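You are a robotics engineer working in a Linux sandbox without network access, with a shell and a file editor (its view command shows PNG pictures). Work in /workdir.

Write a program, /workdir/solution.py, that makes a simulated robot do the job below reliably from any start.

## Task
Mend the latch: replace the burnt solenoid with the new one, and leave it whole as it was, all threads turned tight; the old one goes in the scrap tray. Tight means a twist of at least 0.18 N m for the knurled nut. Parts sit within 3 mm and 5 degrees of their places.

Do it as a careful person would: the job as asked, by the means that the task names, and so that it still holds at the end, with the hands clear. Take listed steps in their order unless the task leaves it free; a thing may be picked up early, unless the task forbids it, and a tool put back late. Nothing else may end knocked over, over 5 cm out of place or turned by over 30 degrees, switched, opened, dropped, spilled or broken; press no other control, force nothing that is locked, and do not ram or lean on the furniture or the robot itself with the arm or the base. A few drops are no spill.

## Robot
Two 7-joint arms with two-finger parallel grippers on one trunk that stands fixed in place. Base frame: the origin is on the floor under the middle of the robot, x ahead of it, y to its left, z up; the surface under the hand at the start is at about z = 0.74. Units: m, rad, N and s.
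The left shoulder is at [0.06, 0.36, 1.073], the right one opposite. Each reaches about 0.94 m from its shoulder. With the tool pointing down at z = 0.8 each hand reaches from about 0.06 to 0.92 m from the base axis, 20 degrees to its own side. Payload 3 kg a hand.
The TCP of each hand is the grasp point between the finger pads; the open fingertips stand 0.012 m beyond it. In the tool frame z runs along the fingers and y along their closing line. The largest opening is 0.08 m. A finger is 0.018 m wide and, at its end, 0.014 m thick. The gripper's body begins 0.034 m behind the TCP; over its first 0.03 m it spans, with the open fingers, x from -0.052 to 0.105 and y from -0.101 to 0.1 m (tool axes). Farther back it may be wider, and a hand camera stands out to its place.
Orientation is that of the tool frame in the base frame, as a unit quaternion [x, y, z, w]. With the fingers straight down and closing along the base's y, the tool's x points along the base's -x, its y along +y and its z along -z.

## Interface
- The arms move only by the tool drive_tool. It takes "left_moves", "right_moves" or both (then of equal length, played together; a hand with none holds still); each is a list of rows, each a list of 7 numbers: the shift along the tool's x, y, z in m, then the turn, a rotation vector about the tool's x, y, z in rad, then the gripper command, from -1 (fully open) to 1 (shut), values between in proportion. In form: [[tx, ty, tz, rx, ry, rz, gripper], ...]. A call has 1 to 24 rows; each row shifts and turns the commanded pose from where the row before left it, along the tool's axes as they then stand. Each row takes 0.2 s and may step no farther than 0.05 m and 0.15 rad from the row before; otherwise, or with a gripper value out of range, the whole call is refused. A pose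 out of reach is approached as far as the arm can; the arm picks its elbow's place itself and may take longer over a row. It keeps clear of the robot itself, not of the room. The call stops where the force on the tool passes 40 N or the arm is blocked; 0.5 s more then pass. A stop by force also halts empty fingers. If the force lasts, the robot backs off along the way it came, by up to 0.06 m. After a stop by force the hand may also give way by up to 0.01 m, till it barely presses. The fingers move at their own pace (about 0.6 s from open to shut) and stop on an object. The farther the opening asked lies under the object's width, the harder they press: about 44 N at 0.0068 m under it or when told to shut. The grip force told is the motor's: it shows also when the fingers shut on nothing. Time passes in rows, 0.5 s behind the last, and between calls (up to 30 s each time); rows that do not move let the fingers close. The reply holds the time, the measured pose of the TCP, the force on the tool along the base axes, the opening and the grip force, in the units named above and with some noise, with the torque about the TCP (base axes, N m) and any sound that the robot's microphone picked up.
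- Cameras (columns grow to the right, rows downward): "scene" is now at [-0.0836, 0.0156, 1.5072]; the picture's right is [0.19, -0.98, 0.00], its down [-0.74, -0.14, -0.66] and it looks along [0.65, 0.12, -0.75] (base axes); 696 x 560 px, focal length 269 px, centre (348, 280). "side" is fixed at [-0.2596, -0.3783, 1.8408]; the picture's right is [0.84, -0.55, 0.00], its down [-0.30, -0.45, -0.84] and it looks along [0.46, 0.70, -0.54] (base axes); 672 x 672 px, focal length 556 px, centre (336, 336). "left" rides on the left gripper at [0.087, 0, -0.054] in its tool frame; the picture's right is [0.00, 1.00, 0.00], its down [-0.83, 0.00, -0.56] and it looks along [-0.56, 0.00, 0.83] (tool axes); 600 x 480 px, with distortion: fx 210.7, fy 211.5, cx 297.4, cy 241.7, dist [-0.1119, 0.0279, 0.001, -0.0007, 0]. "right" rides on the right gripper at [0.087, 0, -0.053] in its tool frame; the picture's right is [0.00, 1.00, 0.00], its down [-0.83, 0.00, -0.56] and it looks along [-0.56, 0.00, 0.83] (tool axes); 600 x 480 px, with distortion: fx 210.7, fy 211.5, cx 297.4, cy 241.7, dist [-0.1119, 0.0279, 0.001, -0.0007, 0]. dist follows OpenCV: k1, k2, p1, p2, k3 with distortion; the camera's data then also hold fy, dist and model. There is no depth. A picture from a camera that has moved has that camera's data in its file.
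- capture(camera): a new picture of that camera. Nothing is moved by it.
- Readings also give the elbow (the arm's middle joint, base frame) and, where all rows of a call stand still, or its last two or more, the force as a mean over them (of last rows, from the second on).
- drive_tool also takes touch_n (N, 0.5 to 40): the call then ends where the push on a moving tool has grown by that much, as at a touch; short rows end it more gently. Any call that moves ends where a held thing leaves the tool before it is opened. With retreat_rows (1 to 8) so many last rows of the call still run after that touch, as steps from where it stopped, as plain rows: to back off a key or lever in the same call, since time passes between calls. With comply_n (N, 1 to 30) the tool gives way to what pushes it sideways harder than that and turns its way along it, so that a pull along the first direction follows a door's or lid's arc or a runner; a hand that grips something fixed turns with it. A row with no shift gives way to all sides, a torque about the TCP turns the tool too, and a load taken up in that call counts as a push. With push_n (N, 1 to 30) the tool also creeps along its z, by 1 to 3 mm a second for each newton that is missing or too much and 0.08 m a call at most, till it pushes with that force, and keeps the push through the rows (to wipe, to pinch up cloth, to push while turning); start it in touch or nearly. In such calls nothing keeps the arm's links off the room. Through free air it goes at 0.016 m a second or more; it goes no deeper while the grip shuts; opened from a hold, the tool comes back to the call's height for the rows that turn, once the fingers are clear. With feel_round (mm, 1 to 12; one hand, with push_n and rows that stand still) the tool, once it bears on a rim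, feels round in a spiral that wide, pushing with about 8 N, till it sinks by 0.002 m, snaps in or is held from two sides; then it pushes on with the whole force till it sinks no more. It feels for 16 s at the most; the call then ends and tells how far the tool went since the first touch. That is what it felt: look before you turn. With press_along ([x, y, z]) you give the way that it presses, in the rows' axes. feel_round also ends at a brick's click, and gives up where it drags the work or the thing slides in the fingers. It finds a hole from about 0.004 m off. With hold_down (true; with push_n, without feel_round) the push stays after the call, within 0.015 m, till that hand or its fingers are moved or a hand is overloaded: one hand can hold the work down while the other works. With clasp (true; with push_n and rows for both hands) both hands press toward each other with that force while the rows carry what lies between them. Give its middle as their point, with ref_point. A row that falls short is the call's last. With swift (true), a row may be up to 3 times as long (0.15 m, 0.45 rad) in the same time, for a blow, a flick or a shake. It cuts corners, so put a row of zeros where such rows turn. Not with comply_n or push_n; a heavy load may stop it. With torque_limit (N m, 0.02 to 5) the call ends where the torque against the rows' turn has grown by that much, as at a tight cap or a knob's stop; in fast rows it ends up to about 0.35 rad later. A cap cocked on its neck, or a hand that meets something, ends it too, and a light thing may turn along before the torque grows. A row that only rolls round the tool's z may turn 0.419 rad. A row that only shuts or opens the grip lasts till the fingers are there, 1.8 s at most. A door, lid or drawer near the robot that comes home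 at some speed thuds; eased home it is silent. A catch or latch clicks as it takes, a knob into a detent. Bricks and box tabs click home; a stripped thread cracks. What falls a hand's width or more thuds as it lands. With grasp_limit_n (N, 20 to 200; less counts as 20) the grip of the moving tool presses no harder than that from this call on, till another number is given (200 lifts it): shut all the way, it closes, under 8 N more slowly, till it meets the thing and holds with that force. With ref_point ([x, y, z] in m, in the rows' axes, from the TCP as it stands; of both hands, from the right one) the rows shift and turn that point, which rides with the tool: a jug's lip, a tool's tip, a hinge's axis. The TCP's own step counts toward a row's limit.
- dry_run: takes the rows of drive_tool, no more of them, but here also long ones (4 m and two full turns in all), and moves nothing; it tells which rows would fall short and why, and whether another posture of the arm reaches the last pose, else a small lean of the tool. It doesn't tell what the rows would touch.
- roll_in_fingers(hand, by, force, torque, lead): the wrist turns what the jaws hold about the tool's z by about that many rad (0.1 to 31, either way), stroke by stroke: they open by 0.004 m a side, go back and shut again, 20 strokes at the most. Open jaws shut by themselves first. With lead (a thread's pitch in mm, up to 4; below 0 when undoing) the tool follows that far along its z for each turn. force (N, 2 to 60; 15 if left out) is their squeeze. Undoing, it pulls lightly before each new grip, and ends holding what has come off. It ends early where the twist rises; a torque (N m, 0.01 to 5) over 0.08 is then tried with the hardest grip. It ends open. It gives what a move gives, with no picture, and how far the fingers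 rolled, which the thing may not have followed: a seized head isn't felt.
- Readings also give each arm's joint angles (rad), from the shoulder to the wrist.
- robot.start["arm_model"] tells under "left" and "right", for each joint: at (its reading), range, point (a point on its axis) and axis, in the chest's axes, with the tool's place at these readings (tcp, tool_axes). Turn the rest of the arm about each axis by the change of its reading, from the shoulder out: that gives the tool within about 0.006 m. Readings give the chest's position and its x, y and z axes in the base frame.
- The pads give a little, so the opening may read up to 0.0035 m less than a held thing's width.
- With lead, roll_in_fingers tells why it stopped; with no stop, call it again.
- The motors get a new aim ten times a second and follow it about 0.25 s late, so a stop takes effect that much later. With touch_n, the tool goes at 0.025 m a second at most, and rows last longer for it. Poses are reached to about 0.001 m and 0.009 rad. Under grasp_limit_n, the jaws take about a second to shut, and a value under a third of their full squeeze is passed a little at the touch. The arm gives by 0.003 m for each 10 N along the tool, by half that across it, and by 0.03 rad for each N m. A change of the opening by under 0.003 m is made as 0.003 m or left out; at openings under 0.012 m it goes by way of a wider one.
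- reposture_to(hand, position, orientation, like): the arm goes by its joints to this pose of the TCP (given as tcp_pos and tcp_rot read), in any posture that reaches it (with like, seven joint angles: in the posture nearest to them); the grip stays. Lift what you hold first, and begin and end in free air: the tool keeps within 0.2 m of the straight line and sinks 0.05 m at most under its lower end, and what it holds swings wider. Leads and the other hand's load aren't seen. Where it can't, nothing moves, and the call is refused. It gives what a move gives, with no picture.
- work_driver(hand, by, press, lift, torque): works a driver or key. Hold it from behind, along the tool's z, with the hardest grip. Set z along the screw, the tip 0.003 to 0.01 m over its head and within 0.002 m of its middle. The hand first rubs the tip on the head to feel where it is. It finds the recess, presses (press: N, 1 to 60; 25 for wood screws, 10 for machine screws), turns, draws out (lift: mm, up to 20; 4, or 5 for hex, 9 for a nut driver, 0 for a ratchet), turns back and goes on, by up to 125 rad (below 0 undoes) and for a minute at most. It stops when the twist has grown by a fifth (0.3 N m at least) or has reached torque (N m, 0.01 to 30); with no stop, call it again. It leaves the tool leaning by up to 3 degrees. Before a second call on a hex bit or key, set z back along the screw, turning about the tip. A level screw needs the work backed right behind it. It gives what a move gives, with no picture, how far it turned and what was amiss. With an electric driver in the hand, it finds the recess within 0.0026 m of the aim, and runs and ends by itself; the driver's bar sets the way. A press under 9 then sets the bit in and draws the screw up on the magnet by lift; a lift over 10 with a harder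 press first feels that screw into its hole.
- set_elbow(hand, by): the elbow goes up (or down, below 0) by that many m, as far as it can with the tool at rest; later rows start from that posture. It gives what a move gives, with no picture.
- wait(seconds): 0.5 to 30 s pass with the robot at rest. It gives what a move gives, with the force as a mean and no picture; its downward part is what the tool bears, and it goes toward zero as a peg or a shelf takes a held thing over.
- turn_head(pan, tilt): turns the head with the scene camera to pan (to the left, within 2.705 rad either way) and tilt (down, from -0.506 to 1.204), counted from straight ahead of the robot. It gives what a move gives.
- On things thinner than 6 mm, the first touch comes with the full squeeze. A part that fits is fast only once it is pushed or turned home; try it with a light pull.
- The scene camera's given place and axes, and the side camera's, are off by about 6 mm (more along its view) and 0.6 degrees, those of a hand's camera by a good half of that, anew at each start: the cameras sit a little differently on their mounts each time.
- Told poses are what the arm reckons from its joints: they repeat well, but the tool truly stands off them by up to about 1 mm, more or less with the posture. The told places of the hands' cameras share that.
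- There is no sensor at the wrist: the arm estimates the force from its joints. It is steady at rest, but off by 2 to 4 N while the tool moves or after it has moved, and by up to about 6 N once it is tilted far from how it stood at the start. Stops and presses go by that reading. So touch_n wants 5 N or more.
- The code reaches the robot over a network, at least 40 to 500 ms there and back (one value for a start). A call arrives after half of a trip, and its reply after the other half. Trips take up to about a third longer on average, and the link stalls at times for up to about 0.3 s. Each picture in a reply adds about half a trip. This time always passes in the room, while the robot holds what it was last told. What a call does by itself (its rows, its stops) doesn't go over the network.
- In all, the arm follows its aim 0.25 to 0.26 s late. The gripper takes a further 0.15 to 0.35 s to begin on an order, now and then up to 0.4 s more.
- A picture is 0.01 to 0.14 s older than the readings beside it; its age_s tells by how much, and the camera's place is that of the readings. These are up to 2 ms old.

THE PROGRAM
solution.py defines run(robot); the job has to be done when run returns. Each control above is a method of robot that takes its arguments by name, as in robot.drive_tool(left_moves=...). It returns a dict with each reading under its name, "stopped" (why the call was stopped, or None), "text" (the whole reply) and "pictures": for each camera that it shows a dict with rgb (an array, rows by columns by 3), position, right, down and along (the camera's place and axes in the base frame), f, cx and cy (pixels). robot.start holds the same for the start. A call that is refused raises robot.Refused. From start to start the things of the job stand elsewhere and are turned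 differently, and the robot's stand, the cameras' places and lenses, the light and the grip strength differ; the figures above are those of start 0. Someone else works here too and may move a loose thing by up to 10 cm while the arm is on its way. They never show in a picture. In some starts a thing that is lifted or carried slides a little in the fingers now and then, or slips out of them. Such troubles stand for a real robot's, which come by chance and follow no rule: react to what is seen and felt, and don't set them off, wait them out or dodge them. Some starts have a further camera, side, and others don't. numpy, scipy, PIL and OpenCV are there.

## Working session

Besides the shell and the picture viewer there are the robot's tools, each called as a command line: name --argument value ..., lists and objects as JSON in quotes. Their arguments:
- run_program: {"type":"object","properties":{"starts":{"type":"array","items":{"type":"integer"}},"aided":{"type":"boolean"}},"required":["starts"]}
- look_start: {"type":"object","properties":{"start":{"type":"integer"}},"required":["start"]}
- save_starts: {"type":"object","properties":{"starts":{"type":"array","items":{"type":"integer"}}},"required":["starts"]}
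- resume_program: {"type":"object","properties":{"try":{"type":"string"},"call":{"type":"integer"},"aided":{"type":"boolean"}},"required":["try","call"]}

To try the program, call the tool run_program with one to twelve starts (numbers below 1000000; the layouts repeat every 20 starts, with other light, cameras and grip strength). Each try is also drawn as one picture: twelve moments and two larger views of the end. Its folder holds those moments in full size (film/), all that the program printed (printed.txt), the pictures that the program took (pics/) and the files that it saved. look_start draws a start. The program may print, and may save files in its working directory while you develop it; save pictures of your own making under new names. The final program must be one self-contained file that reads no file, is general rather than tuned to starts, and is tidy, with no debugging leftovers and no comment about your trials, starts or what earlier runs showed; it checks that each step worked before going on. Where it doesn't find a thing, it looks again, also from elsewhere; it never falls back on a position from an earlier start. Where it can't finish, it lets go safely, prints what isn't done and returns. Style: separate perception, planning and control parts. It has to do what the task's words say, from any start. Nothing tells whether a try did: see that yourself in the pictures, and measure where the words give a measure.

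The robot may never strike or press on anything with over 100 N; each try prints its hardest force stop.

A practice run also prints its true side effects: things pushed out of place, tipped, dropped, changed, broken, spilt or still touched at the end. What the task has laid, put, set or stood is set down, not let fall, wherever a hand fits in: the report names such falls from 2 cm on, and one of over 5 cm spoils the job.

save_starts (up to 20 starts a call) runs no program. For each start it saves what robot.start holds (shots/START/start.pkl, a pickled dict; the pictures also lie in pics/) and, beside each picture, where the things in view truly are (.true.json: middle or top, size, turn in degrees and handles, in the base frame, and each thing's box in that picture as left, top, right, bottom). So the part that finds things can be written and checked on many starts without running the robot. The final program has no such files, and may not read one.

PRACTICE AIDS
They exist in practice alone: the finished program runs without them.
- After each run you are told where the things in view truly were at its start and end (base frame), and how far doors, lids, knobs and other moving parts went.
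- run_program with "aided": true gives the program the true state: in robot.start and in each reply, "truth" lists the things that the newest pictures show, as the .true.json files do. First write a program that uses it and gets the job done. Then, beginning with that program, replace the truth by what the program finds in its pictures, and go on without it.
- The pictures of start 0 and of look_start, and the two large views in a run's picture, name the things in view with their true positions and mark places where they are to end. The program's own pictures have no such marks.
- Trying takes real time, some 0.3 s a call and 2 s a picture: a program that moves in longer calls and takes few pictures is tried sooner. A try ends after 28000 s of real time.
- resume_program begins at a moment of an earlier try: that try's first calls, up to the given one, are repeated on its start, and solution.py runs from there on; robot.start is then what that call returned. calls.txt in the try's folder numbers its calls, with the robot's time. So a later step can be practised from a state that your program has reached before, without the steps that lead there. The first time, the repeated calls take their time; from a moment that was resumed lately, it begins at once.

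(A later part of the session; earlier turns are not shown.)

View /workdir/tmp/check_1025.png

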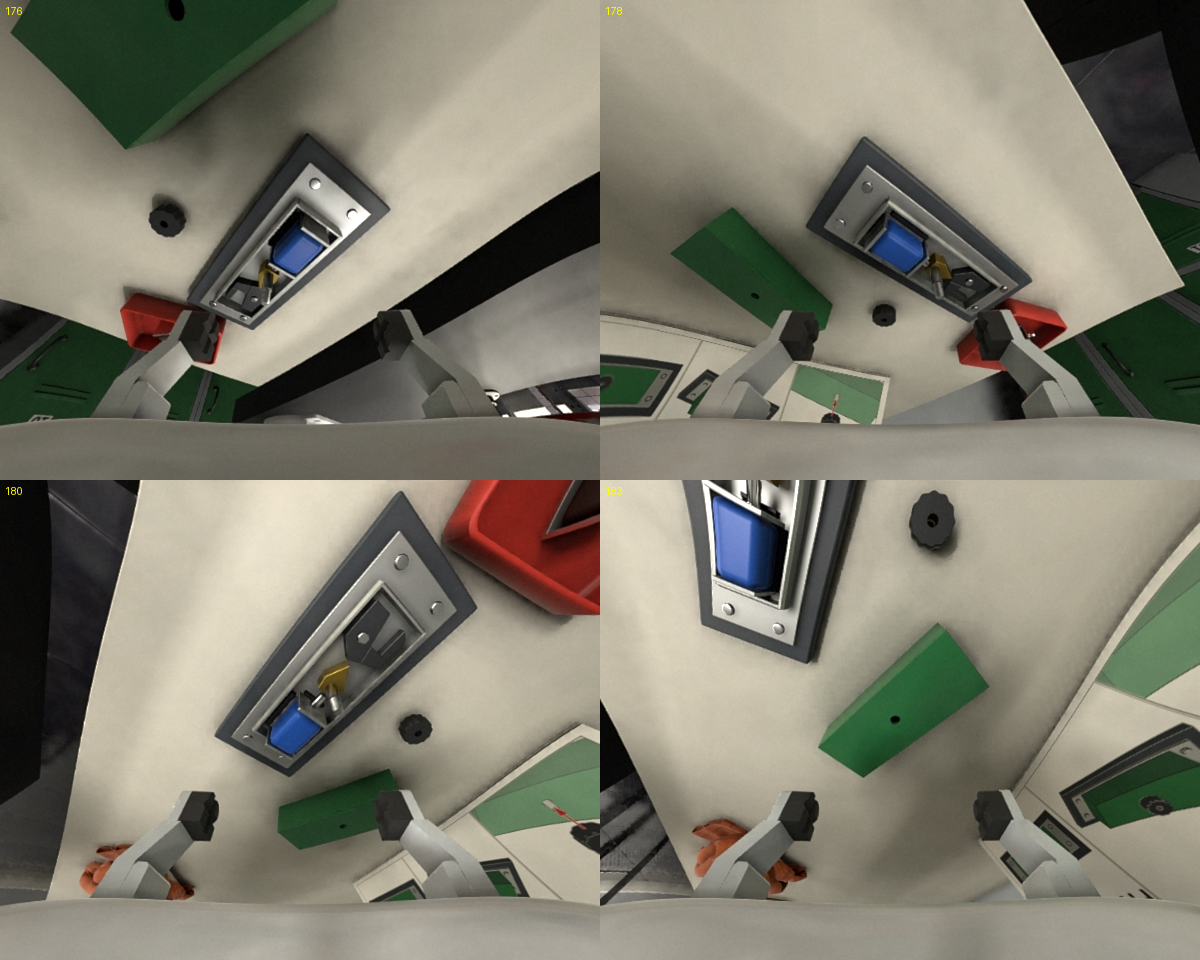

